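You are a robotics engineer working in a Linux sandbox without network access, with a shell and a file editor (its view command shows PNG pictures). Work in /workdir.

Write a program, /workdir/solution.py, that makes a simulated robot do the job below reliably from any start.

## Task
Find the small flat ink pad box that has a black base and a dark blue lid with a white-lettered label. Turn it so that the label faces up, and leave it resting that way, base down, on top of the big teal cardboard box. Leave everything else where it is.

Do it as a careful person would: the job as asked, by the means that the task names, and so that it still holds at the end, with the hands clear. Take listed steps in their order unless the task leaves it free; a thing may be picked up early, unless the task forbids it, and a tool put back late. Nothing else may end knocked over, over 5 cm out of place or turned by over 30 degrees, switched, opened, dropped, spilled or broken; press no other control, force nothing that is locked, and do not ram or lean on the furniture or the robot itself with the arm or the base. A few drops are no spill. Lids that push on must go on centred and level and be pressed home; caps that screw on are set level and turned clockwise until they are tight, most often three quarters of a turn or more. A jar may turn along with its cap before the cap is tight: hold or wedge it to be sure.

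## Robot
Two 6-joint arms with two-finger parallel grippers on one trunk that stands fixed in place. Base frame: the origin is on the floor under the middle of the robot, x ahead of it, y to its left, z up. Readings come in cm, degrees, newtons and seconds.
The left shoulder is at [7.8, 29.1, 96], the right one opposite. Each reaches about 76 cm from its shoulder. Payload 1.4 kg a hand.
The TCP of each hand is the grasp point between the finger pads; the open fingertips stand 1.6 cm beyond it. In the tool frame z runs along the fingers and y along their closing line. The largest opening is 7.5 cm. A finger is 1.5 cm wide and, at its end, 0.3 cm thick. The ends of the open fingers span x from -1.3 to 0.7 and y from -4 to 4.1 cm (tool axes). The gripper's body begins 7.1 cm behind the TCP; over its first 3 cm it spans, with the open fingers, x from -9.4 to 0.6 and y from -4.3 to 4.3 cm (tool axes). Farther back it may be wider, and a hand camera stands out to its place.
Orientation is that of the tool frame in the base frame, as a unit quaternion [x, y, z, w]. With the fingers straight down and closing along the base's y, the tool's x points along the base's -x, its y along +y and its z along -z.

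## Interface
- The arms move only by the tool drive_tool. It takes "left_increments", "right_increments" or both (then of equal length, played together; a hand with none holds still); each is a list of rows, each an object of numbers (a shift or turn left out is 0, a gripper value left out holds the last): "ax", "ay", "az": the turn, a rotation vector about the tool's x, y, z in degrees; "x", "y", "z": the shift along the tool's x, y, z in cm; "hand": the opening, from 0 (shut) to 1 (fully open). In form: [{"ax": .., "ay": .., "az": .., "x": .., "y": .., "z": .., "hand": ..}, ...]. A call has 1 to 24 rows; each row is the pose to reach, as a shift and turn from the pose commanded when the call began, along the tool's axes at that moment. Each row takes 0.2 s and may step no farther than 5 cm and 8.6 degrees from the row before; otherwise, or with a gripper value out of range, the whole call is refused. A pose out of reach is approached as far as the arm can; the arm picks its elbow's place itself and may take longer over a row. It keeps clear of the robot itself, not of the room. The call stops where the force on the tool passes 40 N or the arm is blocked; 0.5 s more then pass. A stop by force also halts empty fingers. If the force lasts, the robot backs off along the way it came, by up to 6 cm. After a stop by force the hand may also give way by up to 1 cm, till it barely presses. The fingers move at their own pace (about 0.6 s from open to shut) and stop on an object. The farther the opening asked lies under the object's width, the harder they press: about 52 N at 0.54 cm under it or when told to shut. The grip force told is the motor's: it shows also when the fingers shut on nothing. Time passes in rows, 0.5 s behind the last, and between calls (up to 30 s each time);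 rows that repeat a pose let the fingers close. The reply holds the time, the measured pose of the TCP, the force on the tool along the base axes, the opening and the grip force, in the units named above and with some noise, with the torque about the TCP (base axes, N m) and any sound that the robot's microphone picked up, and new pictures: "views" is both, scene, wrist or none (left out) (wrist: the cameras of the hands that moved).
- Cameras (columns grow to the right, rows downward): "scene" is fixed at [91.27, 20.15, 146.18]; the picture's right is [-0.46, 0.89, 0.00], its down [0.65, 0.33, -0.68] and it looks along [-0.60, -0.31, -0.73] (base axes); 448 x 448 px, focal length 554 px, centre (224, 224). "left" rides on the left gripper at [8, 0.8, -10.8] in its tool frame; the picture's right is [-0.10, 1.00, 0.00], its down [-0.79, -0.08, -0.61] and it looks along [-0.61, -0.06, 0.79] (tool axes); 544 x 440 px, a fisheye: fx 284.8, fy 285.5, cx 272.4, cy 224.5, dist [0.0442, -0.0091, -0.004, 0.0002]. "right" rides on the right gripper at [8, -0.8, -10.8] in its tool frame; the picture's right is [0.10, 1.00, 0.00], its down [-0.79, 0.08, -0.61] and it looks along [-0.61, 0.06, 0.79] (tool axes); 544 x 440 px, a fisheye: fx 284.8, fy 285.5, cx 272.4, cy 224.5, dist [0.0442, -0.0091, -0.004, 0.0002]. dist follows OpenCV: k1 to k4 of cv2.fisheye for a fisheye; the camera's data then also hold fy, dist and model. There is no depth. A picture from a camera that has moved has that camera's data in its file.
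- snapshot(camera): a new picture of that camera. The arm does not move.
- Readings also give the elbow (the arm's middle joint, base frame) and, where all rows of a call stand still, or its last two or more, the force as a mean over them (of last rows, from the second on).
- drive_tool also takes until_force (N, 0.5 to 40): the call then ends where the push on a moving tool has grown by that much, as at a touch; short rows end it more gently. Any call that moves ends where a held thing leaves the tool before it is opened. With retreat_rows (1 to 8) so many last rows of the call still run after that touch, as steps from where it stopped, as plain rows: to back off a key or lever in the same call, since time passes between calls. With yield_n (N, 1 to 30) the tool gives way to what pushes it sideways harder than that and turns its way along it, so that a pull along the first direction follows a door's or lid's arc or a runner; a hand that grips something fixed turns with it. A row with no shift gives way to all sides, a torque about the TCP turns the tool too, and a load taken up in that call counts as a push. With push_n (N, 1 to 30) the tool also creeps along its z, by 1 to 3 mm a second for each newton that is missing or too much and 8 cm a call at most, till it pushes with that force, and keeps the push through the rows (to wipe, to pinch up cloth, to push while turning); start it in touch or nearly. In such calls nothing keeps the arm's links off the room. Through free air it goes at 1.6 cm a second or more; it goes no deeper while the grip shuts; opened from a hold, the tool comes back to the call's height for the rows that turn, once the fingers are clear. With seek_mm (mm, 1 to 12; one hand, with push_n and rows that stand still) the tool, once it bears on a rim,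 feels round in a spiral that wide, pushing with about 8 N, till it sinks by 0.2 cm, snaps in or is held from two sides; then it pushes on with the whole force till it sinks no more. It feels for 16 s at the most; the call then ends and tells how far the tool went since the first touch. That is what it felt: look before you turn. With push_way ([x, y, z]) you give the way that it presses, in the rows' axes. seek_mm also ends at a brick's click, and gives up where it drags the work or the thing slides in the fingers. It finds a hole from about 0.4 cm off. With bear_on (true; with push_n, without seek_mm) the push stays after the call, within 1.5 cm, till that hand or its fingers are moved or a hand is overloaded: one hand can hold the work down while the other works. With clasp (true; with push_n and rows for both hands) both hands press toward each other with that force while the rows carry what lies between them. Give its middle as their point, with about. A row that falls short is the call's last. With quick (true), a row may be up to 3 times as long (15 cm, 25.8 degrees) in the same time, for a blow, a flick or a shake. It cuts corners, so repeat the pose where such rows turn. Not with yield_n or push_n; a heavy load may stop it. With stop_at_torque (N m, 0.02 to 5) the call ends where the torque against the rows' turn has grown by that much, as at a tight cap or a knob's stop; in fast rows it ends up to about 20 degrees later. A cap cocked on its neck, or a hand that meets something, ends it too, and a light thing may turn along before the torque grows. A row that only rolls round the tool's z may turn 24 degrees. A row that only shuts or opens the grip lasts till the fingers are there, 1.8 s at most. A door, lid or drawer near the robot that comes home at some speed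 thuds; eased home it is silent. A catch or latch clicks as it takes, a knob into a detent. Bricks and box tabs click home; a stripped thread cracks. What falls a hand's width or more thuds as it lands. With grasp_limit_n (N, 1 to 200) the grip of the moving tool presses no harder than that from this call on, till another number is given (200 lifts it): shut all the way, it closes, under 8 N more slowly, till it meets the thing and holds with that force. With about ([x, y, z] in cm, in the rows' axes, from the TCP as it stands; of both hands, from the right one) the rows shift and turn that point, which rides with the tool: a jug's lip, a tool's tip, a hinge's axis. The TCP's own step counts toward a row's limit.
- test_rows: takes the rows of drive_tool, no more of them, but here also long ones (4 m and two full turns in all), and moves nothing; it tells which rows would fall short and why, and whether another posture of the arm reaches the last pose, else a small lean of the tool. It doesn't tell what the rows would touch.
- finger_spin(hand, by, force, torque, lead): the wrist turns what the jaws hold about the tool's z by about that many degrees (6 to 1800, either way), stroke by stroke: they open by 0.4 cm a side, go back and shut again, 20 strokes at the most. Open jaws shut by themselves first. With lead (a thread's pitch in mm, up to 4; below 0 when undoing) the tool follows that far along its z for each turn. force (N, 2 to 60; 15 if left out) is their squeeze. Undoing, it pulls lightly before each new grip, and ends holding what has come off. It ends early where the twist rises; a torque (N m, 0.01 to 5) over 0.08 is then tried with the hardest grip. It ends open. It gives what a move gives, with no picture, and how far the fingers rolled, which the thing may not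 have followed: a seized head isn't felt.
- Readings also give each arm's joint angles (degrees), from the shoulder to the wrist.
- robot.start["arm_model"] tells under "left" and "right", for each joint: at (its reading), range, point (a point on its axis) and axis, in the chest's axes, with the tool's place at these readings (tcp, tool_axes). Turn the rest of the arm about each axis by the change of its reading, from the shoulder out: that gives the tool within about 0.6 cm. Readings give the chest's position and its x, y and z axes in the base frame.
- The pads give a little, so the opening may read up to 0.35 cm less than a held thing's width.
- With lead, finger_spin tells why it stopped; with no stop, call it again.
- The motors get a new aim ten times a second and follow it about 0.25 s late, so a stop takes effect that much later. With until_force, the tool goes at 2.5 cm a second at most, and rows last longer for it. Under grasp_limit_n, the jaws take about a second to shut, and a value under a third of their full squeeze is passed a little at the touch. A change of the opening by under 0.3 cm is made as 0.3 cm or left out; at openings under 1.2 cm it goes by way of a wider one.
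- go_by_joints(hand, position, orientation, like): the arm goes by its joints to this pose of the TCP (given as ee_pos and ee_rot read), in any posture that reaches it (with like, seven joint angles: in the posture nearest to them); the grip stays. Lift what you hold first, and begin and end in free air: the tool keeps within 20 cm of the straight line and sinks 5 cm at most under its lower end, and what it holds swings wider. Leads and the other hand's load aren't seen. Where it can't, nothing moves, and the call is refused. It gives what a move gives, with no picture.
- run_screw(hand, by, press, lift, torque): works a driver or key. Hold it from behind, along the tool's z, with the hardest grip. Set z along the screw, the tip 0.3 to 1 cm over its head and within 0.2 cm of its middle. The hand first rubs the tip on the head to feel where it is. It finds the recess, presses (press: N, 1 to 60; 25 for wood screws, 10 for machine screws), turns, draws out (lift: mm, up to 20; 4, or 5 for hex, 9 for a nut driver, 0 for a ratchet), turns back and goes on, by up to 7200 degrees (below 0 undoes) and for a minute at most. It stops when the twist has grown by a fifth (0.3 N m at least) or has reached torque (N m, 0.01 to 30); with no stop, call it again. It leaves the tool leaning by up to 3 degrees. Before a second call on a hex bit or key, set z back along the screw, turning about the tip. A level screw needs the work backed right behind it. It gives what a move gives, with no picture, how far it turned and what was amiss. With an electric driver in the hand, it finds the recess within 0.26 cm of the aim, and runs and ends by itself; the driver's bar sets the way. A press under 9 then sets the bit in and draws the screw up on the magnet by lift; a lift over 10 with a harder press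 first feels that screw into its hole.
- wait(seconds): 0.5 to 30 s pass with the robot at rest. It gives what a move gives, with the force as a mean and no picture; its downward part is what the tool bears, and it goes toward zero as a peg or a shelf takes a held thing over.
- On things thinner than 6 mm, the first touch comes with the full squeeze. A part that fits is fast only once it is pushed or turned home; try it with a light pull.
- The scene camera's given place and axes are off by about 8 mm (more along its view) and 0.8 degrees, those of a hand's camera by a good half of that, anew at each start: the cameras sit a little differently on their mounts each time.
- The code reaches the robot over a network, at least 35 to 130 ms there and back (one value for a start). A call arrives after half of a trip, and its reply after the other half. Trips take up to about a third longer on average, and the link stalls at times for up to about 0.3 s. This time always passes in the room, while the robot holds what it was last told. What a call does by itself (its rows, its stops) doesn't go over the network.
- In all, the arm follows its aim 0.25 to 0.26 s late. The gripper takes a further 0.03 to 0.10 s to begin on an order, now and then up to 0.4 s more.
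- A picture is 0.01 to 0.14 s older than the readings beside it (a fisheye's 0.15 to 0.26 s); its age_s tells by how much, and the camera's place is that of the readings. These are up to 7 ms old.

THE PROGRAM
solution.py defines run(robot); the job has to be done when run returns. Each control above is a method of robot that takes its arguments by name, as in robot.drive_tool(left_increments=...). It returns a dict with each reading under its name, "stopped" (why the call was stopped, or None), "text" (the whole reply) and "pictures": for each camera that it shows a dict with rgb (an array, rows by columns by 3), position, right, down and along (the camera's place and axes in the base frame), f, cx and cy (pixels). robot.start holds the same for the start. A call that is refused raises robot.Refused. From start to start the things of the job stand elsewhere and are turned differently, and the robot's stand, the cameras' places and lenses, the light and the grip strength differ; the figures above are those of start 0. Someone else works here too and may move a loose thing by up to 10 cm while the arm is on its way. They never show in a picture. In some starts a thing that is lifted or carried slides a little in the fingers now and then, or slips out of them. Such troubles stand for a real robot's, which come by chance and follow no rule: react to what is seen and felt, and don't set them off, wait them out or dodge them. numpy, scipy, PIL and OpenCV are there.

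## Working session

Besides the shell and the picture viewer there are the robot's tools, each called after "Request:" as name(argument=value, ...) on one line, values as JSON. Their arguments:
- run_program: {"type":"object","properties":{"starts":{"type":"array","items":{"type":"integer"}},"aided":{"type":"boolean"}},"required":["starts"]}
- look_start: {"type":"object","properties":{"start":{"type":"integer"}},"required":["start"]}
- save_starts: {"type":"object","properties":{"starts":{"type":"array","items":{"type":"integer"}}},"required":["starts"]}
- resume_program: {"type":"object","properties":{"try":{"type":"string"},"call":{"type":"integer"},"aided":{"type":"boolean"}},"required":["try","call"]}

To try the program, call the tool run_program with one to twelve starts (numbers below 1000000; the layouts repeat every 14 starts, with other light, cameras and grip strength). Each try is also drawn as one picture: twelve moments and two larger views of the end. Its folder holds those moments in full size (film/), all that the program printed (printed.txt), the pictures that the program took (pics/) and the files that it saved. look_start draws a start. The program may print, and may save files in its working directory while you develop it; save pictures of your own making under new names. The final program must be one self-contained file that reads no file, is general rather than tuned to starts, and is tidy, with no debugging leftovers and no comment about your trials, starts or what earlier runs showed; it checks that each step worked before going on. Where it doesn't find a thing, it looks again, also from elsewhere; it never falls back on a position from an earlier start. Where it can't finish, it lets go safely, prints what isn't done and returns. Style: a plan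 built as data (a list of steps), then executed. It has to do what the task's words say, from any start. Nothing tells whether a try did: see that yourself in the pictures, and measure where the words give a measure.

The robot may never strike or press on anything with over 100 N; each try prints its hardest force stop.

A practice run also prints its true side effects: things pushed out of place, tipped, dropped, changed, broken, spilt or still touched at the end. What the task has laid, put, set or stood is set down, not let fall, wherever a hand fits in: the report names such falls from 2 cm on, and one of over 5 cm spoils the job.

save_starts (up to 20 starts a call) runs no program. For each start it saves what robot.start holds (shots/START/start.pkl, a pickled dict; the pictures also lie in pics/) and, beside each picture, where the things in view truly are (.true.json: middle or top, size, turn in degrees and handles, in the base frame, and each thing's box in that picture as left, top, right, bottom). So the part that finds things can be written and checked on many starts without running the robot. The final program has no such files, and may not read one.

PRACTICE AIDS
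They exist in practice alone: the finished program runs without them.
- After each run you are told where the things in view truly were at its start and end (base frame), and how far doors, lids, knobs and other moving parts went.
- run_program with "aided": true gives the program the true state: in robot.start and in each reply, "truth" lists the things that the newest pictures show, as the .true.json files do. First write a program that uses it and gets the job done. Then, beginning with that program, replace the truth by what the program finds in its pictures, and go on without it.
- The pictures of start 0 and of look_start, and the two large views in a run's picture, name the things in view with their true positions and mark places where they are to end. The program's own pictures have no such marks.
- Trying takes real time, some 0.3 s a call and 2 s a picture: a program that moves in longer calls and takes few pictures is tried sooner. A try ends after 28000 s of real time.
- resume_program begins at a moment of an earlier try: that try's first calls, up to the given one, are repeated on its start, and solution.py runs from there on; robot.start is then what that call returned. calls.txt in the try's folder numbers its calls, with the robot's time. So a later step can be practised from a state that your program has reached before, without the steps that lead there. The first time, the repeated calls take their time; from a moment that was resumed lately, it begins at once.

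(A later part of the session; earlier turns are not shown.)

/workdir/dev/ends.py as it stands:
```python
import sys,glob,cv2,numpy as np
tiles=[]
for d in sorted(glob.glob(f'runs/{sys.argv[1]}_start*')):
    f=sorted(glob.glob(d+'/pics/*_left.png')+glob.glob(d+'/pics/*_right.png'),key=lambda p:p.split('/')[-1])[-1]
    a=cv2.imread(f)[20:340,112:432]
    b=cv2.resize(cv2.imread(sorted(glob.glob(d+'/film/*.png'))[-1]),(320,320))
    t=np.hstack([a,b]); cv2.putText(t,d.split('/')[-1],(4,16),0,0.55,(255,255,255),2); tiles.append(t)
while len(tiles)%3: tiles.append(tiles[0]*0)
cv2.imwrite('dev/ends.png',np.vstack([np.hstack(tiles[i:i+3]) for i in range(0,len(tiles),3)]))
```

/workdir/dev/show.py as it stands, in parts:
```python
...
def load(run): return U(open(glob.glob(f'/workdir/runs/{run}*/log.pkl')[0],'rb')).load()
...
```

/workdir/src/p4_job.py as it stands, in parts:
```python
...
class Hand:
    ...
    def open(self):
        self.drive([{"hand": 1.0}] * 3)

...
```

View /workdir/dev/ends.png

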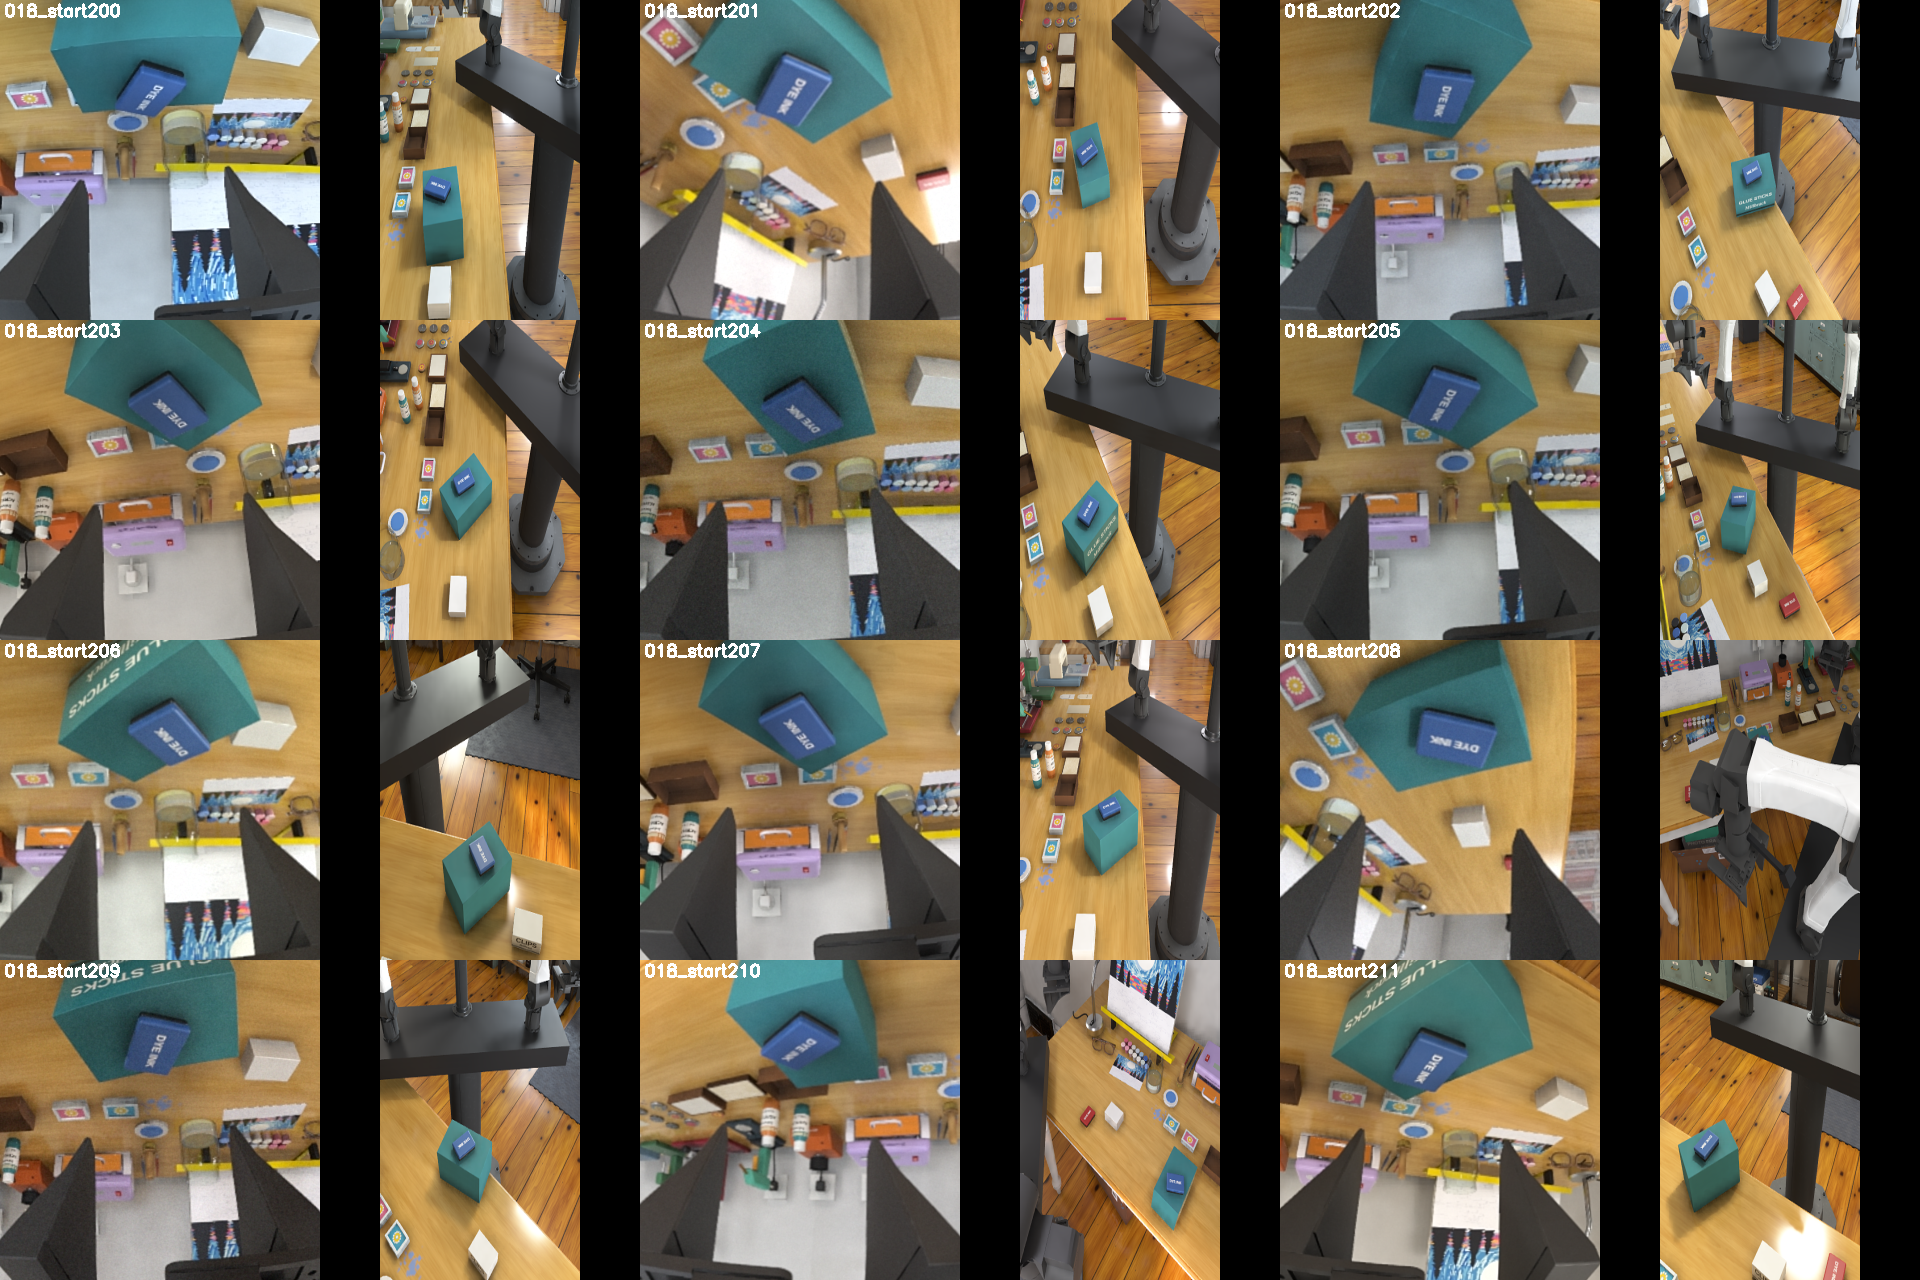

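Request:
run_program(starts=[212,213,31417,52118,77003,120455,250731,333338,481516,604219,777781,918273])

```text
start 212: the program ran to its end; ended at 74 s after 33 calls; force stops 0; side effects: none; picture: runs/019_start212/film.png
truly, at the start (base frame, cm): ink pad case middle [65.4, 9.6, 77.2], turned 45.0 degrees; supply box middle [47.4, -7.7, 79.5], turned -107.0 degrees; kraft gift box middle [46.0, -33.2, 76.5], turned -135.0 degrees; filled resin mould middle [55.9, -24.7, 75.8], turned -135.0 degrees; wooden plaque middle [37.5, -42.4, 75.6], turned -135.0 degrees; filled resin mould middle [62.2, -18.4, 75.8], turned -135.0 degrees; separated paint bottle middle [45.6, -45.6, 80.0], turned -135.0 degrees; clip box middle [67.9, 7.1, 76.7], turned 45.0 degrees; ink pad case middle [67.8, 16.9, 75.8], turned -45.0 degrees; separated paint bottle middle [52.3, -45.3, 80.0], turned -135.0 degrees
truly, at the end (base frame, cm): ink pad case middle [47.8, -8.3, 84.8], turned -70.0 degrees; supply box middle [47.5, -7.7, 79.5], turned -107.0 degrees; gift box lid middle [30.1, -52.0, 76.0], turned -135.0 degrees; wooden plaque middle [37.5, -42.4, 75.6], turned -135.0 degrees; separated paint bottle middle [45.6, -45.6, 80.0], turned -135.0 degrees; badge front middle [20.5, -60.1, 75.4], turned -135.0 degrees; kraft gift box middle [46.0, -33.2, 76.5], turned -135.0 degrees; wooden rosette middle [35.4, -58.0, 75.4], turned -135.0 degrees; badge front middle [24.7, -64.3, 75.4], turned -135.0 degrees; separated paint bottle middle [52.3, -45.3, 80.0], turned -135.0 degrees; badge back middle [14.8, -65.8, 75.3], turned -135.0 degrees; badge front middle [29.0, -68.6, 75.4], turned -135.0 degrees; badge back middle [19.1, -70.0,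 75.3], turned -135.0 degrees; glue gun trigger middle [48.0, -67.8, 84.2], slid to -0.0 (shut 0.0, open 1.4)
truly, parts that move: glue gun trigger slides from 0 (shut) to 14 (open) mm: -0 at the start, -0 to -0 on the way, -0 at the end
find the box and the pad
choose a hand and a grasp
come near the pad
line up with the pad
come close to the pad
put the fingers round the pad
grip the pad
lift the pad
carry the pad over its place
lower the pad
set the pad down
let go and withdraw
find the box and the pad
draw the hands clear
Done: the ink pad lies label up on the teal box.

start 213: the program ran to its end; ended at 74 s after 35 calls; force stops 0; side effects: none; picture: runs/019_start213/film.png
truly, at the start (base frame, cm): ink pad case middle [61.8, -1.0, 77.2], turned 45.0 degrees; supply box middle [51.2, -7.6, 79.5], turned 158.0 degrees; filled resin mould middle [52.3, -35.3, 75.8], turned -135.0 degrees; kraft gift box middle [42.4, -43.8, 76.5], turned -135.0 degrees; filled resin mould middle [58.7, -29.0, 75.8], turned -135.0 degrees; clip box middle [64.4, -3.5, 76.7], turned 45.0 degrees; wooden plaque middle [34.0, -53.0, 75.6], turned -135.0 degrees
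truly, at the end (base frame, cm): ink pad case middle [50.7, -7.5, 84.8], turned -71.0 degrees; supply box middle [51.2, -7.7, 79.5], turned 157.0 degrees; wooden plaque middle [34.0, -53.0, 75.6], turned -135.0 degrees; kraft gift box middle [42.4, -43.8, 76.5], turned -135.0 degrees; separated paint bottle middle [42.1, -56.2, 80.0], turned -135.0 degrees; gift box lid middle [26.5, -62.6, 76.0], turned -135.0 degrees; separated paint bottle middle [48.8, -55.8, 80.0], turned -135.0 degrees; filled resin mould middle [52.3, -35.3, 75.8], turned -135.0 degrees; wooden rosette middle [31.8, -68.6, 75.4], turned -135.0 degrees; badge front middle [17.0, -70.7, 75.4], turned -135.0 degrees
find the box and the pad
choose a hand and a grasp
come near the pad
line up with the pad
come close to the pad
put the fingers round the pad
grip the pad
lift the pad
carry the pad over its place
lower the pad
set the pad down
let go and withdraw
find the box and the pad
draw the hands clear
Done: the ink pad lies label up on the teal box.

start 31417: the program ran to its end; ended at 126 s after 60 calls; force stops 0; side effects: none; picture: runs/019_start31417/film.png
truly, at the start (base frame, cm): ink pad case middle [64.4, 13.0, 77.2], turned 90.0 degrees; supply box middle [58.9, -11.8, 79.5], turned -31.0 degrees; ink pad case middle [61.0, 28.0, 75.8], turned 0.0 degrees; clip box middle [68.0, 13.0, 76.7], turned 90.0 degrees
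truly, at the end (base frame, cm): ink pad case middle [59.5, -12.1, 84.8], turned -138.0 degrees; supply box middle [59.0, -12.1, 79.5], turned -31.0 degrees
truly, parts that move: gooseneck lamp power switch turns from -7 (shut) to 7 (open) degrees: -7 at the start, -7 to -7 on the way, -7 at the end
find the box and the pad
choose a hand and a grasp
come near the pad
line up with the pad
come close to the pad
put the fingers round the pad
grip the pad
lift the pad
carry the pad over its place
lower the pad
set the pad down
let go and withdraw
find the box and the pad
choose a hand and a grasp
come near the pad
line up with the pad
come close to the pad
put the fingers round the pad
grip the pad
lift the pad
carry the pad over its place
lower the pad
set the pad down
let go and withdraw
find the box and the pad
draw the hands clear
Done: the ink pad lies label up on the teal box.

start 52118: the program ran to its end; ended at 76 s after 33 calls; force stops 0; side effects: none; picture: runs/019_start52118/film.png
truly, at the start (base frame, cm): ink pad case middle [61.8, 6.1, 77.2], turned 45.0 degrees; supply box middle [50.5, -1.8, 79.5], turned -86.0 degrees; filled resin mould middle [52.3, -28.3, 75.8], turned -135.0 degrees; kraft gift box middle [42.4, -36.8, 76.5], turned -135.0 degrees; filled resin mould middle [58.7, -21.9, 75.8], turned -135.0 degrees; clip box middle [64.3, 3.6, 76.7], turned 45.0 degrees; wooden plaque middle [34.0, -45.9, 75.6], turned -135.0 degrees; separated paint bottle middle [42.1, -49.1, 80.0], turned -135.0 degrees
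truly, at the end (base frame, cm): ink pad case middle [49.9, -1.6, 84.8], turned -65.0 degrees; supply box middle [50.2, -2.6, 79.5], turned -89.0 degrees; wooden plaque middle [34.0, -45.9, 75.6], turned -135.0 degrees; gift box lid middle [26.5, -55.5, 76.0], turned -135.0 degrees; separated paint bottle middle [42.1, -49.1, 80.0], turned -135.0 degrees; kraft gift box middle [42.4, -36.8, 76.5], turned -135.0 degrees; separated paint bottle middle [48.8, -48.8, 80.0], turned -135.0 degrees; wooden rosette middle [31.8, -61.5, 75.4], turned -135.0 degrees; badge front middle [17.0, -63.6, 75.4], turned -135.0 degrees; filled resin mould middle [52.3, -28.3, 75.8], turned -135.0 degrees; badge front middle [21.2, -67.9, 75.4], turned -135.0 degrees; badge back middle [11.3, -69.3, 75.3], turned -135.0 degrees
find the box and the pad
choose a hand and a grasp
come near the pad
line up with the pad
come close to the pad
put the fingers round the pad
grip the pad
lift the pad
carry the pad over its place
lower the pad
set the pad down
let go and withdraw
find the box and the pad
draw the hands clear
Done: the ink pad lies label up on the teal box.

start 77003: the program ran to its end; ended at 103 s after 43 calls; force stops 0; side effects: none; picture: runs/019_start77003/film.png
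truly, at the start (base frame, cm): ink pad case middle [61.8, -1.0, 77.2], turned 45.0 degrees; supply box middle [51.2, -7.6, 79.5], turned 158.0 degrees; filled resin mould middle [52.3, -35.4, 75.8], turned -135.0 degrees; filled resin mould middle [58.7, -29.0, 75.8], turned -135.0 degrees; kraft gift box middle [42.4, -43.8, 76.5], turned -135.0 degrees; clip box middle [64.3, -3.5, 76.7], turned 45.0 degrees; wooden plaque middle [33.9, -53.0, 75.6], turned -135.0 degrees; separated paint bottle middle [42.1, -56.2, 80.0], turned -135.0 degrees; paint dish middle [68.9, -31.5, 75.5], turned -45.0 degrees; separated paint bottle middle [48.8, -55.9, 80.0], turned -135.0 degrees; water jar middle [75.3, -24.4, 81.0], turned -45.0 degrees
truly, at the end (base frame, cm): ink pad case middle [50.5, -7.5, 84.8], turned -70.0 degrees; supply box middle [51.2, -7.6, 79.5], turned 157.0 degrees; wooden plaque middle [33.9, -53.0, 75.6], turned -135.0 degrees; kraft gift box middle [42.4, -43.8, 76.5], turned -135.0 degrees; separated paint bottle middle [42.1, -56.2, 80.0], turned -135.0 degrees; gift box lid middle [26.5, -62.6, 76.0], turned -135.0 degrees; separated paint bottle middle [48.8, -55.9, 80.0], turned -135.0 degrees; filled resin mould middle [52.3, -35.4, 75.8], turned -135.0 degrees; wooden rosette middle [31.8, -68.6, 75.4], turned -135.0 degrees; badge front middle [17.0, -70.7, 75.4], turned -135.0 degrees
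truly, parts that move: resin lamp power switch turns from -7 (shut) to 7 (open) degrees: -7 at the start, -7 to -7 on the way, -7 at the end
find the box and the pad
choose a hand and a grasp
come near the pad
line up with the pad
come close to the pad
put the fingers round the pad
grip the pad
lift the pad
carry the pad over its place
lower the pad
set the pad down
let go and withdraw
find the box and the pad
draw the hands clear
Done: the ink pad lies label up on the teal box.

start 120455: the program ran to its end; ended at 76 s after 34 calls; force stops 0; side effects: none; picture: runs/019_start120455/film.png
truly, at the start (base frame, cm): ink pad case middle [61.8, 6.1, 77.2], turned 45.0 degrees; supply box middle [44.7, -0.7, 79.5], turned -119.0 degrees; filled resin mould middle [52.3, -28.3, 75.8], turned -135.0 degrees; kraft gift box middle [42.4, -36.8, 76.5], turned -135.0 degrees; filled resin mould middle [58.7, -21.9, 75.8], turned -135.0 degrees; clip box middle [64.3, 3.6, 76.7], turned 45.0 degrees; wooden plaque middle [34.0, -45.9, 75.6], turned -135.0 degrees; separated paint bottle middle [42.1, -49.1, 80.0], turned -135.0 degrees
truly, at the end (base frame, cm): ink pad case middle [45.1, -0.8, 84.8], turned -59.0 degrees; supply box middle [44.7, -0.7, 79.5], turned -119.0 degrees; wooden plaque middle [34.0, -45.9, 75.6], turned -135.0 degrees; gift box lid middle [26.5, -55.5, 76.0], turned -135.0 degrees; separated paint bottle middle [42.1, -49.1, 80.0], turned -135.0 degrees; kraft gift box middle [42.4, -36.8, 76.5], turned -135.0 degrees; separated paint bottle middle [48.8, -48.8, 80.0], turned -135.0 degrees; wooden rosette middle [31.8, -61.5, 75.4], turned -135.0 degrees; badge front middle [17.0, -63.6, 75.4], turned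 -135.0 degrees; filled resin mould middle [52.3, -28.3, 75.8], turned -135.0 degrees; badge front middle [21.2, -67.9, 75.4], turned -135.0 degrees; badge back middle [11.3, -69.3, 75.3], turned -135.0 degrees
find the box and the pad
choose a hand and a grasp
come near the pad
line up with the pad
come close to the pad
put the fingers round the pad
grip the pad
lift the pad
carry the pad over its place
lower the pad
set the pad down
let go and withdraw
find the box and the pad
draw the hands clear
Done: the ink pad lies label up on the teal box.

start 250731: the program ran to its end; ended at 151 s after 69 calls; force stops 0; side effects: none; picture: runs/019_start250731/film.png
truly, at the start (base frame, cm): ink pad case middle [65.4, 2.5, 77.2], turned 45.0 degrees; supply box middle [52.5, -18.2, 79.5], turned 62.0 degrees; kraft gift box middle [46.0, -40.3, 76.5], turned -135.0 degrees; filled resin mould middle [55.9, -31.8, 75.8], turned -135.0 degrees; wooden plaque middle [37.5, -49.5, 75.6], turned -135.0 degrees; filled resin mould middle [62.2, -25.5, 75.8], turned -135.0 degrees; separated paint bottle middle [45.6, -52.7, 80.0], turned -135.0 degrees; separated paint bottle middle [52.3, -52.3, 80.0], turned -135.0 degrees; gift box lid middle [30.1, -59.0, 76.0], turned -135.0 degrees
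truly, at the end (base frame, cm): ink pad case middle [53.4, -14.4, 84.8], turned -145.0 degrees; supply box middle [52.9, -14.7, 79.5], turned 59.0 degrees; wooden plaque middle [37.5, -49.5, 75.6], turned -135.0 degrees; gift box lid middle [30.1, -59.0, 76.0], turned -135.0 degrees; kraft gift box middle [46.0, -40.3, 76.5], turned -135.0 degrees; separated paint bottle middle [45.6, -52.7, 80.0], turned -135.0 degrees; badge front middle [20.5, -67.2, 75.4], turned -135.0 degrees; separated paint bottle middle [52.3, -52.3, 80.0], turned -135.0 degrees; wooden rosette middle [35.4, -65.1, 75.4], turned -135.0 degrees; filled resin mould middle [55.9, -31.8, 75.8], turned -135.0 degrees; badge front middle [24.7, -71.4, 75.4], turned -135.0 degrees
find the box and the pad
choose a hand and a grasp
come near the pad
line up with the pad
come close to the pad
put the fingers round the pad
grip the pad
lift the pad
carry the pad over its place
lower the pad
set the pad down
let go and withdraw
find the box and the pad
choose a hand and a grasp
come near the pad
Could not come near the pad: the box has moved.
put back what the hand holds
let go and withdraw
find the box and the pad
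choose a hand and a grasp
come near the pad
line up with the pad
come close to the pad
put the fingers round the pad
grip the pad
lift the pad
carry the pad over its place
lower the pad
set the pad down
let go and withdraw
find the box and the pad
draw the hands clear
Done: the ink pad lies label up on the teal box.

start 333338: the program ran to its end; ended at 94 s after 38 calls; force stops 0; side effects: none; picture: runs/019_start333338/film.png
truly, at the start (base frame, cm): ink pad case middle [65.4, 2.5, 77.2], turned 45.0 degrees; supply box middle [49.6, -15.1, 79.5], turned 143.0 degrees; kraft gift box middle [46.0, -40.3, 76.5], turned -135.0 degrees; filled resin mould middle [55.9, -31.8, 75.8], turned -135.0 degrees; filled resin mould middle [62.2, -25.5, 75.8], turned -135.0 degrees; wooden plaque middle [37.5, -49.5, 75.6], turned -135.0 degrees; separated paint bottle middle [45.6, -52.7, 80.0], turned -135.0 degrees; separated paint bottle middle [52.3, -52.3, 80.0], turned -135.0 degrees; gift box lid middle [30.1, -59.0, 76.0], turned -135.0 degrees; clip box middle [67.9, 0.0, 76.7], turned 45.0 degrees; paint dish middle [72.5, -27.9, 75.5], turned -45.0 degrees
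truly, at the end (base frame, cm): ink pad case middle [47.8, -13.9, 84.8], turned 167.0 degrees; supply box middle [49.6, -15.1, 79.5], turned 143.0 degrees; wooden plaque middle [37.5, -49.5, 75.6], turned -135.0 degrees; kraft gift box middle [46.0, -40.3, 76.5], turned -135.0 degrees; gift box lid middle [30.1, -59.0, 76.0], turned -135.0 degrees; separated paint bottle middle [45.6, -52.7, 80.0], turned -135.0 degrees; separated paint bottle middle [52.3, -52.3, 80.0], turned -135.0 degrees; badge front middle [20.5, -67.2, 75.4], turned -135.0 degrees; wooden rosette middle [35.4, -65.1, 75.4], turned -135.0 degrees; filled resin mould middle [55.9, -31.8, 75.8], turned -135.0 degrees
find the box and the pad
choose a hand and a grasp
come near the pad
line up with the pad
come close to the pad
put the fingers round the pad
grip the pad
lift the pad
carry the pad over its place
lower the pad
set the pad down
let go and withdraw
find the box and the pad
draw the hands clear
Done: the ink pad lies label up on the teal box.

start 481516: the program ran to its end; ended at 85 s after 40 calls; force stops 0; side effects: none; picture: runs/019_start481516/film.png
truly, at the start (base frame, cm): ink pad case middle [43.4, 12.3, 77.2], turned 135.0 degrees; supply box middle [65.8, -12.1, 79.5], turned 45.0 degrees; gooseneck lamp power switch middle [38.4, 56.1, 78.7], turned to -7.0 degrees (shut -7.0, open 7.0); gooseneck lamp middle [49.2, 60.5, 88.8], turned -45.0 degrees; reading glasses middle [44.2, 46.3, 77.1], turned -25.0 degrees; paint pot middle [54.5, 45.2, 75.7], turned 45.0 degrees; paint pot middle [56.2, 43.2, 75.7], turned 45.0 degrees; ink pad case middle [34.0, 16.9, 75.8], turned 45.0 degrees; paint pot middle [56.4, 47.2, 75.7], turned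 45.0 degrees; clip box middle [46.0, 14.8, 76.7], turned 135.0 degrees; number painting middle [64.0, 49.2, 95.3], turned -45.0 degrees; paint pot middle [58.1, 45.1, 75.7], turned 45.0 degrees; paint pot middle [57.9, 41.2, 75.7], turned 45.0 degrees; picture card middle [55.5, 33.6, 75.0], turned -35.0 degrees; paint pot middle [59.8, 43.1, 75.7], turned 45.0 degrees; paint pot middle [59.7, 39.2, 75.7], turned 45.0 degrees
truly, at the end (base frame, cm): ink pad case middle [64.5, -13.6, 84.8], turned -15.0 degrees; supply box middle [65.8, -12.1, 79.5], turned 45.0 degrees; ink pad case middle [34.0, 16.9, 75.8], turned 45.0 degrees; reading glasses middle [44.2, 46.3, 77.1], turned -25.0 degrees; gooseneck lamp power switch middle [38.4, 56.1, 78.7], turned to -7.0 degrees (shut -7.0, open 7.0); gooseneck lamp middle [49.2, 60.5, 88.8], turned -45.0 degrees; clip box middle [46.0, 14.8, 76.7], turned 135.0 degrees; paint pot middle [54.5, 45.2, 75.7], turned 45.0 degrees; picture card middle [55.5, 33.6, 75.0], turned -35.0 degrees; paint pot middle [56.2, 43.2, 75.7], turned 45.0 degrees; number painting middle [64.0, 49.2, 95.3], turned -45.0 degrees
truly, parts that move: gooseneck lamp power switch turns from -7 (shut) to 7 (open) degrees: -7 at the start, -7 to -7 on the way, -7 at the end
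find the box and the pad
choose a hand and a grasp
come near the pad
line up with the pad
come close to the pad
put the fingers round the pad
grip the pad
lift the pad
carry the pad over its place
lower the pad
set the pad down
let go and withdraw
find the box and the pad
draw the hands clear
Done: the ink pad lies label up on the teal box.

start 604219: the program ran to its end; ended at 78 s after 33 calls; force stops 0; side effects: none; picture: runs/019_start604219/film.png
truly, at the start (base frame, cm): ink pad case middle [58.3, 9.6, 77.2], turned 45.0 degrees; supply box middle [44.7, -6.9, 79.5], turned -4.0 degrees; clip box middle [60.8, 7.1, 76.7], turned 45.0 degrees; kraft gift box middle [38.9, -33.2, 76.5], turned -135.0 degrees; filled resin mould middle [48.8, -24.7, 75.8], turned -135.0 degrees; filled resin mould middle [55.2, -18.4, 75.8], turned -135.0 degrees; wooden plaque middle [30.4, -42.4, 75.6], turned -135.0 degrees; separated paint bottle middle [38.6, -45.6, 80.0], turned -135.0 degrees
truly, at the end (base frame, cm): ink pad case middle [44.8, -7.3, 84.8], turned 165.0 degrees; supply box middle [44.5, -7.0, 79.5], turned -3.0 degrees; wooden plaque middle [30.4, -42.4, 75.6], turned -135.0 degrees; separated paint bottle middle [38.6, -45.6, 80.0], turned -135.0 degrees; gift box lid middle [23.0, -52.0, 76.0], turned -135.0 degrees; kraft gift box middle [38.9, -33.2, 76.5], turned -135.0 degrees; separated paint bottle middle [45.3, -45.2, 80.0], turned -135.0 degrees; wooden rosette middle [28.3, -58.0, 75.4], turned -135.0 degrees; badge front middle [13.5, -60.1, 75.4], turned -135.0 degrees; badge front middle [17.7, -64.3, 75.4], turned -135.0 degrees; filled resin mould middle [48.8, -24.7, 75.8], turned -135.0 degrees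; glue gun trigger middle [41.0, -67.8, 84.2], slid to -0.0 (shut 0.0, open 1.4); glue gun base power switch middle [38.1, -64.9, 76.6], turned to -7.0 degrees (shut -7.0, open 7.0); paint shaker power switch middle [50.0, -57.7, 79.9], turned to -7.0 degrees (shut -7.0, open 7.0); badge front middle [21.9, -68.6, 75.4], turned -135.0 degrees; badge back middle [7.8, -65.8, 75.3], turned -135.0 degrees
truly, parts that move: glue gun trigger slides from 0 (shut) to 14 (open) mm: -0 at the start, -0 to -0 on the way, -0 at the end; paint shaker power switch turns from -7 (shut) to 7 (open) degrees: -7 at the start, -7 to -7 on the way, -7 at the end; glue gun base power switch turns from -7 (shut) to 7 (open) degrees: -7 at the start, -7 to -7 on the way, -7 at the end
find the box and the pad
choose a hand and a grasp
come near the pad
line up with the pad
come close to the pad
put the fingers round the pad
grip the pad
lift the pad
carry the pad over its place
lower the pad
set the pad down
let go and withdraw
find the box and the pad
draw the hands clear
Done: the ink pad lies label up on the teal box.

start 777781: the program ran to its end; ended at 76 s after 33 calls; force stops 0; side effects: none; picture: runs/019_start777781/film.png
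truly, at the start (base frame, cm): ink pad case middle [65.4, 9.6, 77.2], turned 45.0 degrees; supply box middle [46.8, -6.1, 79.5], turned -6.0 degrees; kraft gift box middle [46.0, -33.2, 76.5], turned -135.0 degrees; filled resin mould middle [55.9, -24.7, 75.8], turned -135.0 degrees; wooden plaque middle [37.5, -42.4, 75.6], turned -135.0 degrees; filled resin mould middle [62.2, -18.4, 75.8], turned -135.0 degrees; separated paint bottle middle [45.6, -45.6, 80.0], turned -135.0 degrees; clip box middle [67.9, 7.1, 76.7], turned 45.0 degrees; separated paint bottle middle [52.3, -45.2, 80.0], turned -135.0 degrees; gift box lid middle [30.1, -52.0, 76.0], turned -135.0 degrees; ink pad case middle [71.9, 21.0, 75.8], turned -45.0 degrees
truly, at the end (base frame, cm): ink pad case middle [46.7, -6.4, 84.8], turned 162.0 degrees; supply box middle [46.7, -6.0, 79.5], turned -5.0 degrees; gift box lid middle [30.1, -52.0, 76.0], turned -135.0 degrees; wooden plaque middle [37.5, -42.4, 75.6], turned -135.0 degrees; separated paint bottle middle [45.6, -45.6, 80.0], turned -135.0 degrees; badge front middle [20.5, -60.1, 75.4], turned -135.0 degrees; kraft gift box middle [46.0, -33.2, 76.5], turned -135.0 degrees; wooden rosette middle [35.4, -58.0, 75.4], turned -135.0 degrees; badge front middle [24.8, -64.3, 75.4], turned -135.0 degrees; separated paint bottle middle [52.3, -45.2, 80.0], turned -135.0 degrees; badge back middle [14.9, -65.8, 75.3], turned -135.0 degrees; badge front middle [29.0, -68.6, 75.4], turned -135.0 degrees; badge back middle [19.1, -70.0, 75.3], turned -135.0 degrees
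truly, parts that move: glue gun trigger slides from 0 (shut) to 14 (open) mm: -0 at the start, -0 to -0 on the way, -0 at the end
find the box and the pad
choose a hand and a grasp
come near the pad
line up with the pad
come close to the pad
put the fingers round the pad
grip the pad
lift the pad
carry the pad over its place
lower the pad
set the pad down
let go and withdraw
find the box and the pad
draw the hands clear
Done: the ink pad lies label up on the teal box.

start 918273: the program ran to its end; ended at 72 s after 32 calls; force stops 0; side effects: none; picture: runs/019_start918273/film.png
truly, at the start (base frame, cm): ink pad case middle [61.8, 6.1, 77.2], turned 45.0 degrees; supply box middle [44.7, -0.7, 79.5], turned -119.0 degrees; clip box middle [64.3, 3.6, 76.7], turned 45.0 degrees; kraft gift box middle [42.4, -36.8, 76.5], turned -135.0 degrees; filled resin mould middle [52.3, -28.3, 75.8], turned -135.0 degrees; filled resin mould middle [58.7, -21.9, 75.8], turned -135.0 degrees
truly, at the end (base frame, cm): ink pad case middle [45.2, -0.9, 84.8], turned -60.0 degrees; supply box middle [44.8, -0.7, 79.5], turned -119.0 degrees; wooden plaque middle [34.0, -45.9, 75.6], turned -135.0 degrees; gift box lid middle [26.5, -55.5, 76.0], turned -135.0 degrees; separated paint bottle middle [42.1, -49.1, 80.0], turned -135.0 degrees; kraft gift box middle [42.4, -36.8, 76.5], turned -135.0 degrees; separated paint bottle middle [48.8, -48.8, 80.0], turned -135.0 degrees; wooden rosette middle [31.8, -61.5, 75.4], turned -135.0 degrees; badge front middle [17.0, -63.6, 75.4], turned -135.0 degrees; badge front middle [21.2, -67.9, 75.4], turned -135.0 degrees; filled resin mould middle [52.3, -28.3, 75.8], turned -135.0 degrees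; badge back middle [11.3, -69.3, 75.3], turned -135.0 degrees
find the box and the pad
choose a hand and a grasp
come near the pad
line up with the pad
come close to the pad
put the fingers round the pad
grip the pad
lift the pad
carry the pad over its place
lower the pad
set the pad down
let go and withdraw
find the box and the pad
draw the hands clear
Done: the ink pad lies label up on the teal box.
```

```bash
cd /workdir; python dev/ends.py 019; cut -c1-150 runs/019_start250731/calls.txt | sed -n 22,50p; ls runs/019_start250731/pics | grep png | tr '\n' ' '
```

```text
22 45.9 s drive_tool
23 46.6 s drive_tool
24 48.0 s drive_tool
25 50.2 s drive_tool
26 54.1 s drive_tool
27 54.9 s drive_tool
28 57.9 s drive_tool
29 58.6 s drive_tool
30 68.2 s drive_tool
31 69.1 s drive_tool
32 74.5 s drive_tool
33 77.0 s drive_tool
34 77.8 s drive_tool
35 79.4 s wait
36 80.5 s drive_tool
37 82.9 s drive_tool
38 85.7 s drive_tool
39 86.4 s drive_tool
40 89.7 s drive_tool
41 90.5 s drive_tool
42 98.2 s drive_tool
43 99.0 s drive_tool
44 101.1 s drive_tool
45 101.8 s drive_tool
46 103.6 s drive_tool
47 104.3 s drive_tool
48 105.8 s drive_tool
49 106.5 s drive_tool
50 108.3 s drive_tool
000_left.png 000_right.png 000_scene.png 001_scene.png 005_left.png 007_left.png 010_left.png 012_left.png 014_left.png 017_left.png 021_left.png 024_left.png 026_left.png 029_left.png 034_left.png 036_left.png 043_right.png 050_right.png 052_right.png 055_right.png 057_right.png 060_right.png 062_right.png 064_right.png 068_right.png 072_right.png 075_right.png 077_right.png 084_right.png 086_right.png 
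```

View /workdir/dev/ends.png

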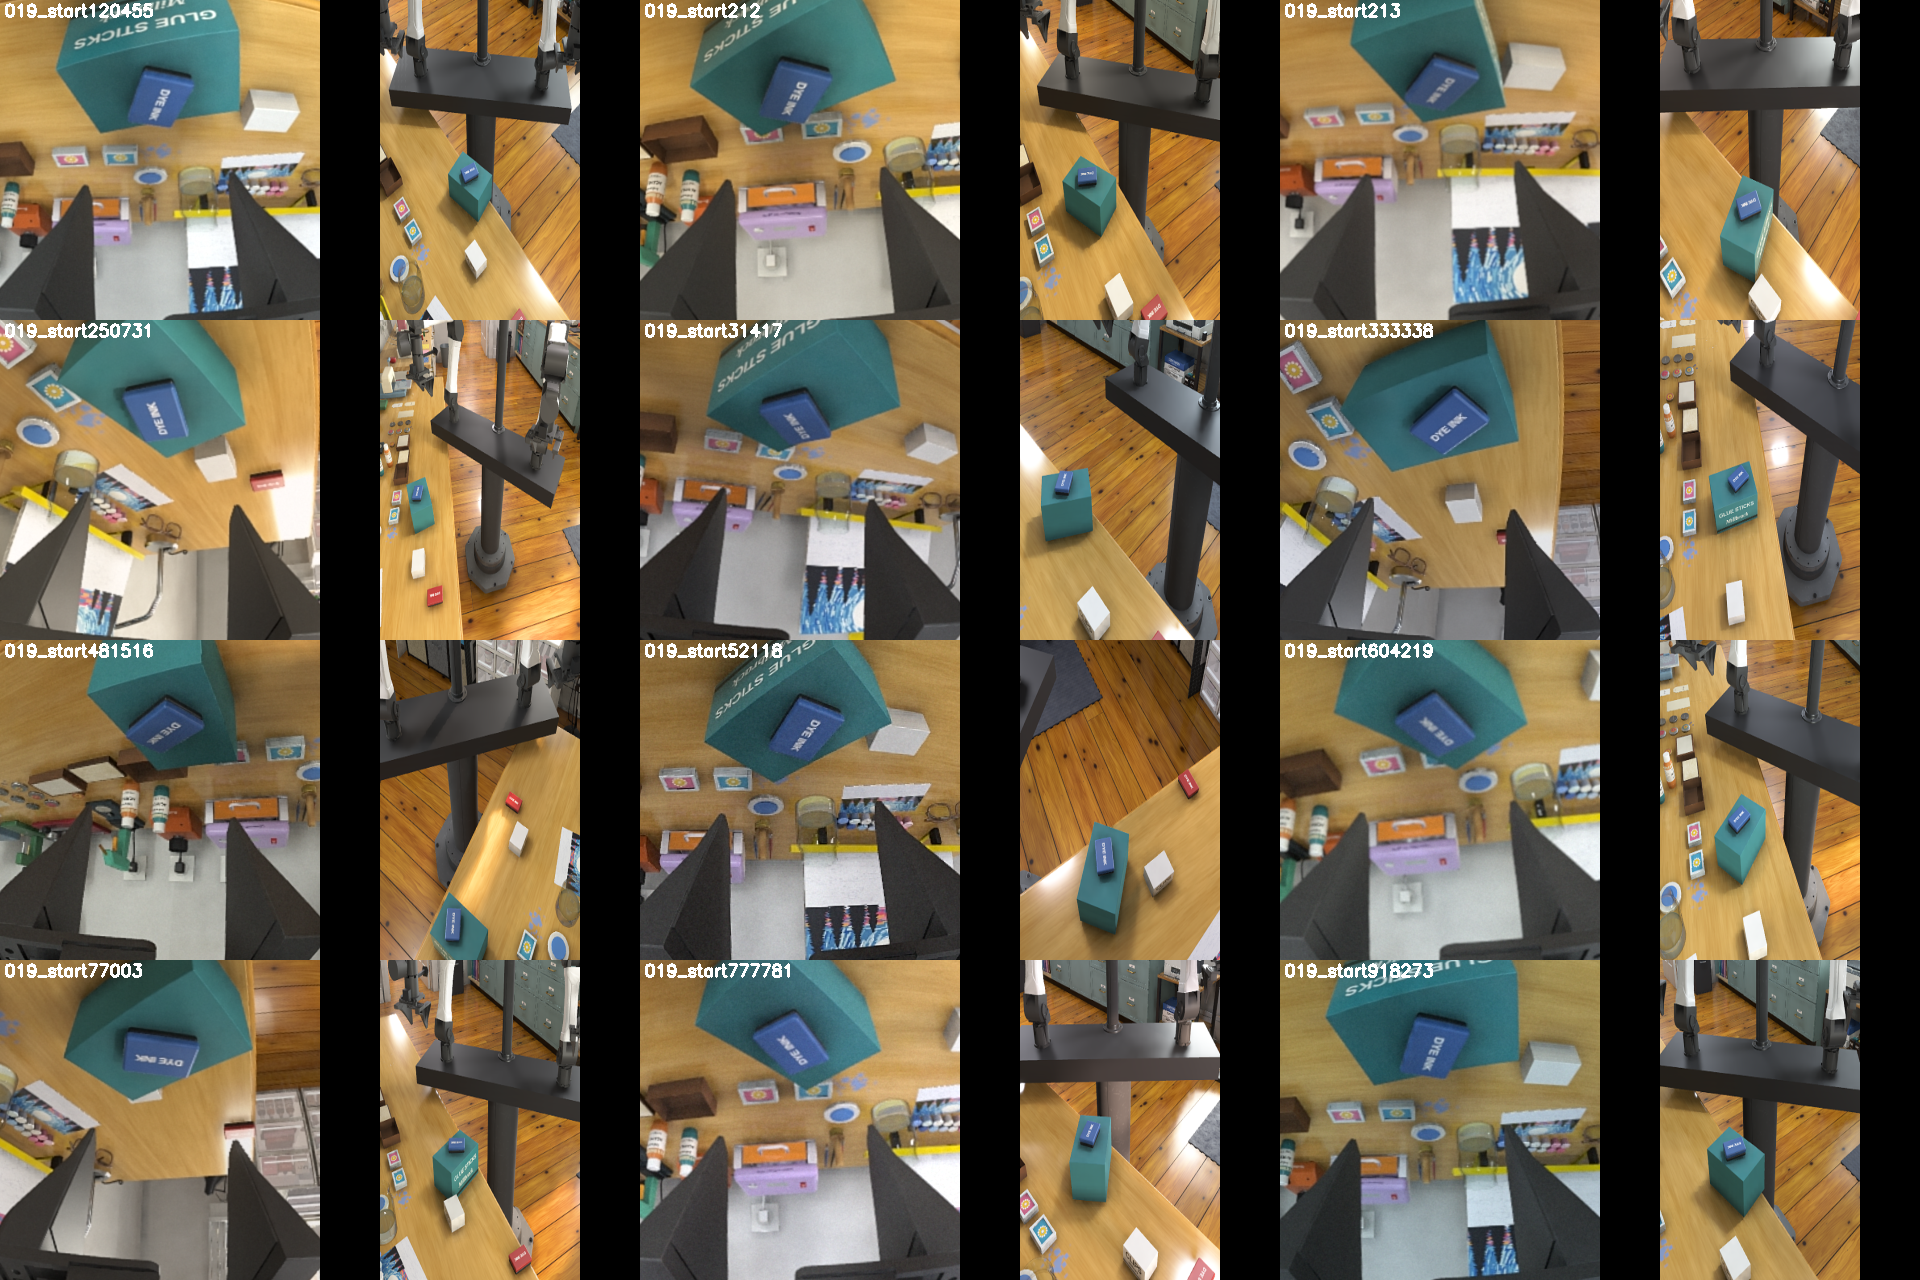

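View /workdir/runs/019_start250731/film.png

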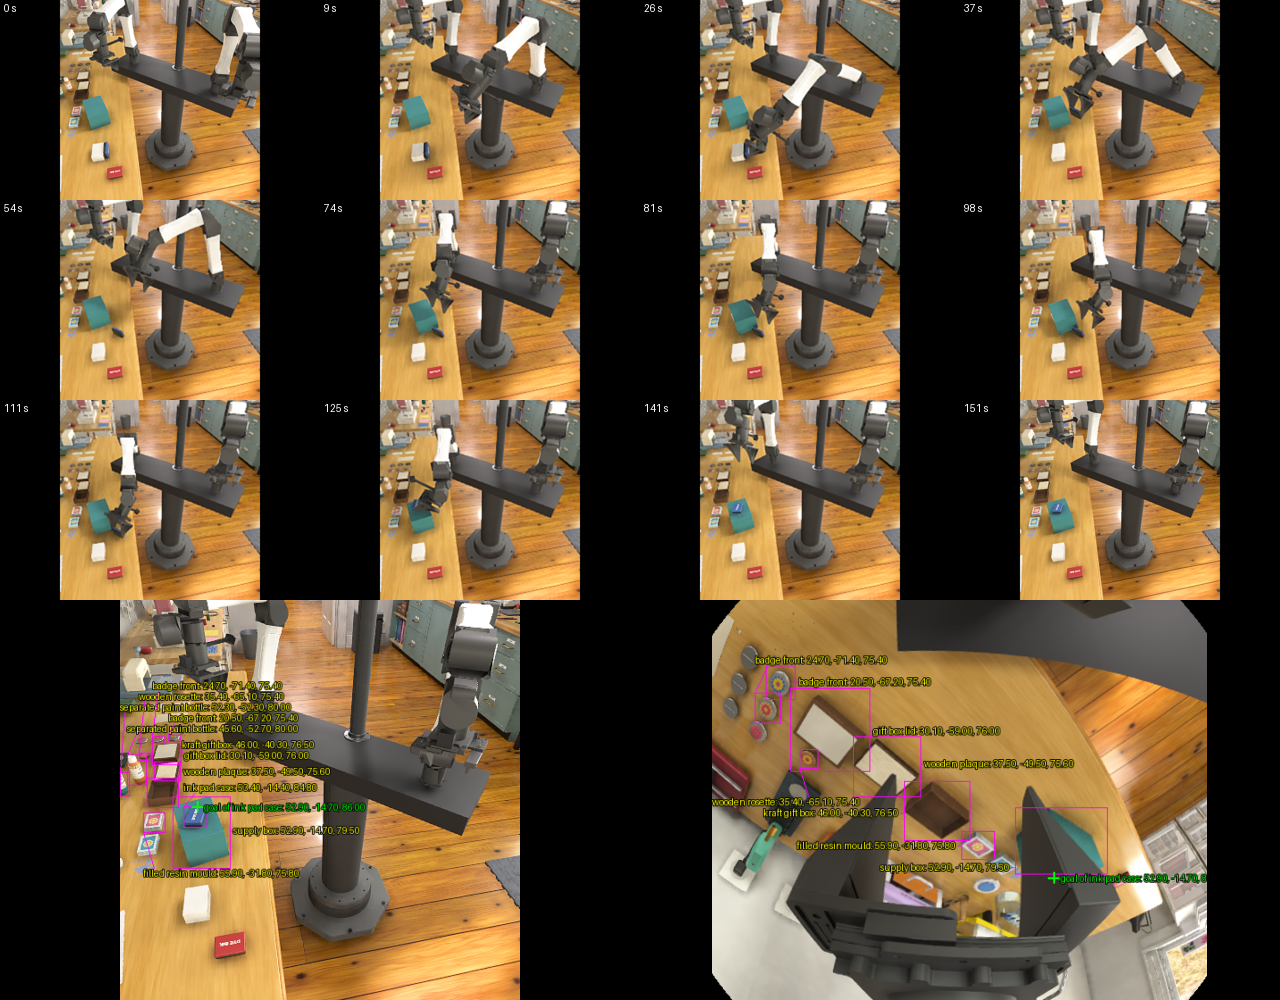

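```bash
cd /workdir; python - <<'E'
import cv2,numpy as np,json,glob
d='runs/019_start250731/'
ims=[]
for n in ['036_left','043_right','050_right']:
    ims.append(cv2.imread(d+f'pics/{n}.png')); j=json.load(open(d+f'pics/{n}.json')); print(n,{k:j[k] for k in j if k in('position','along','age_s')})
top=np.hstack(ims)
fs=sorted(glob.glob(d+'film/*.png')); print(fs)
bot=np.hstack([cv2.resize(cv2.imread(f),None,fx=1,fy=1) for f in fs[4:7]]); print(bot.shape)
bot=cv2.resize(bot,(top.shape[1],int(bot.shape[0]*top.shape[1]/bot.shape[1])))
cv2.imwrite('dev/a.png',np.vstack([top,bot]))
E
```

```text
036_left {'position': [34.19, 0.73, 90.2], 'along': [0.9906, -0.0632, -0.1214], 'age_s': 0.237}
043_right {'position': [37.1, -0.92, 86.2], 'along': [0.9758, 0.0939, -0.1976], 'age_s': 0.174}
050_right {'position': [29.31, -8.43, 101.34], 'along': [0.8808, 0.3151, -0.3534], 'age_s': 0.17}
['runs/019_start250731/film/00_0s.png', 'runs/019_start250731/film/01_9s.png', 'runs/019_start250731/film/02_26s.png', 'runs/019_start250731/film/03_37s.png', 'runs/019_start250731/film/04_54s.png', 'runs/019_start250731/film/05_74s.png', 'runs/019_start250731/film/06_81s.png', 'runs/019_start250731/film/07_98s.png', 'runs/019_start250731/film/08_111s.png', 'runs/019_start250731/film/09_125s.png', 'runs/019_start250731/film/10_141s.png', 'runs/019_start250731/film/11_151s.png']
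(400, 1920, 3)
```

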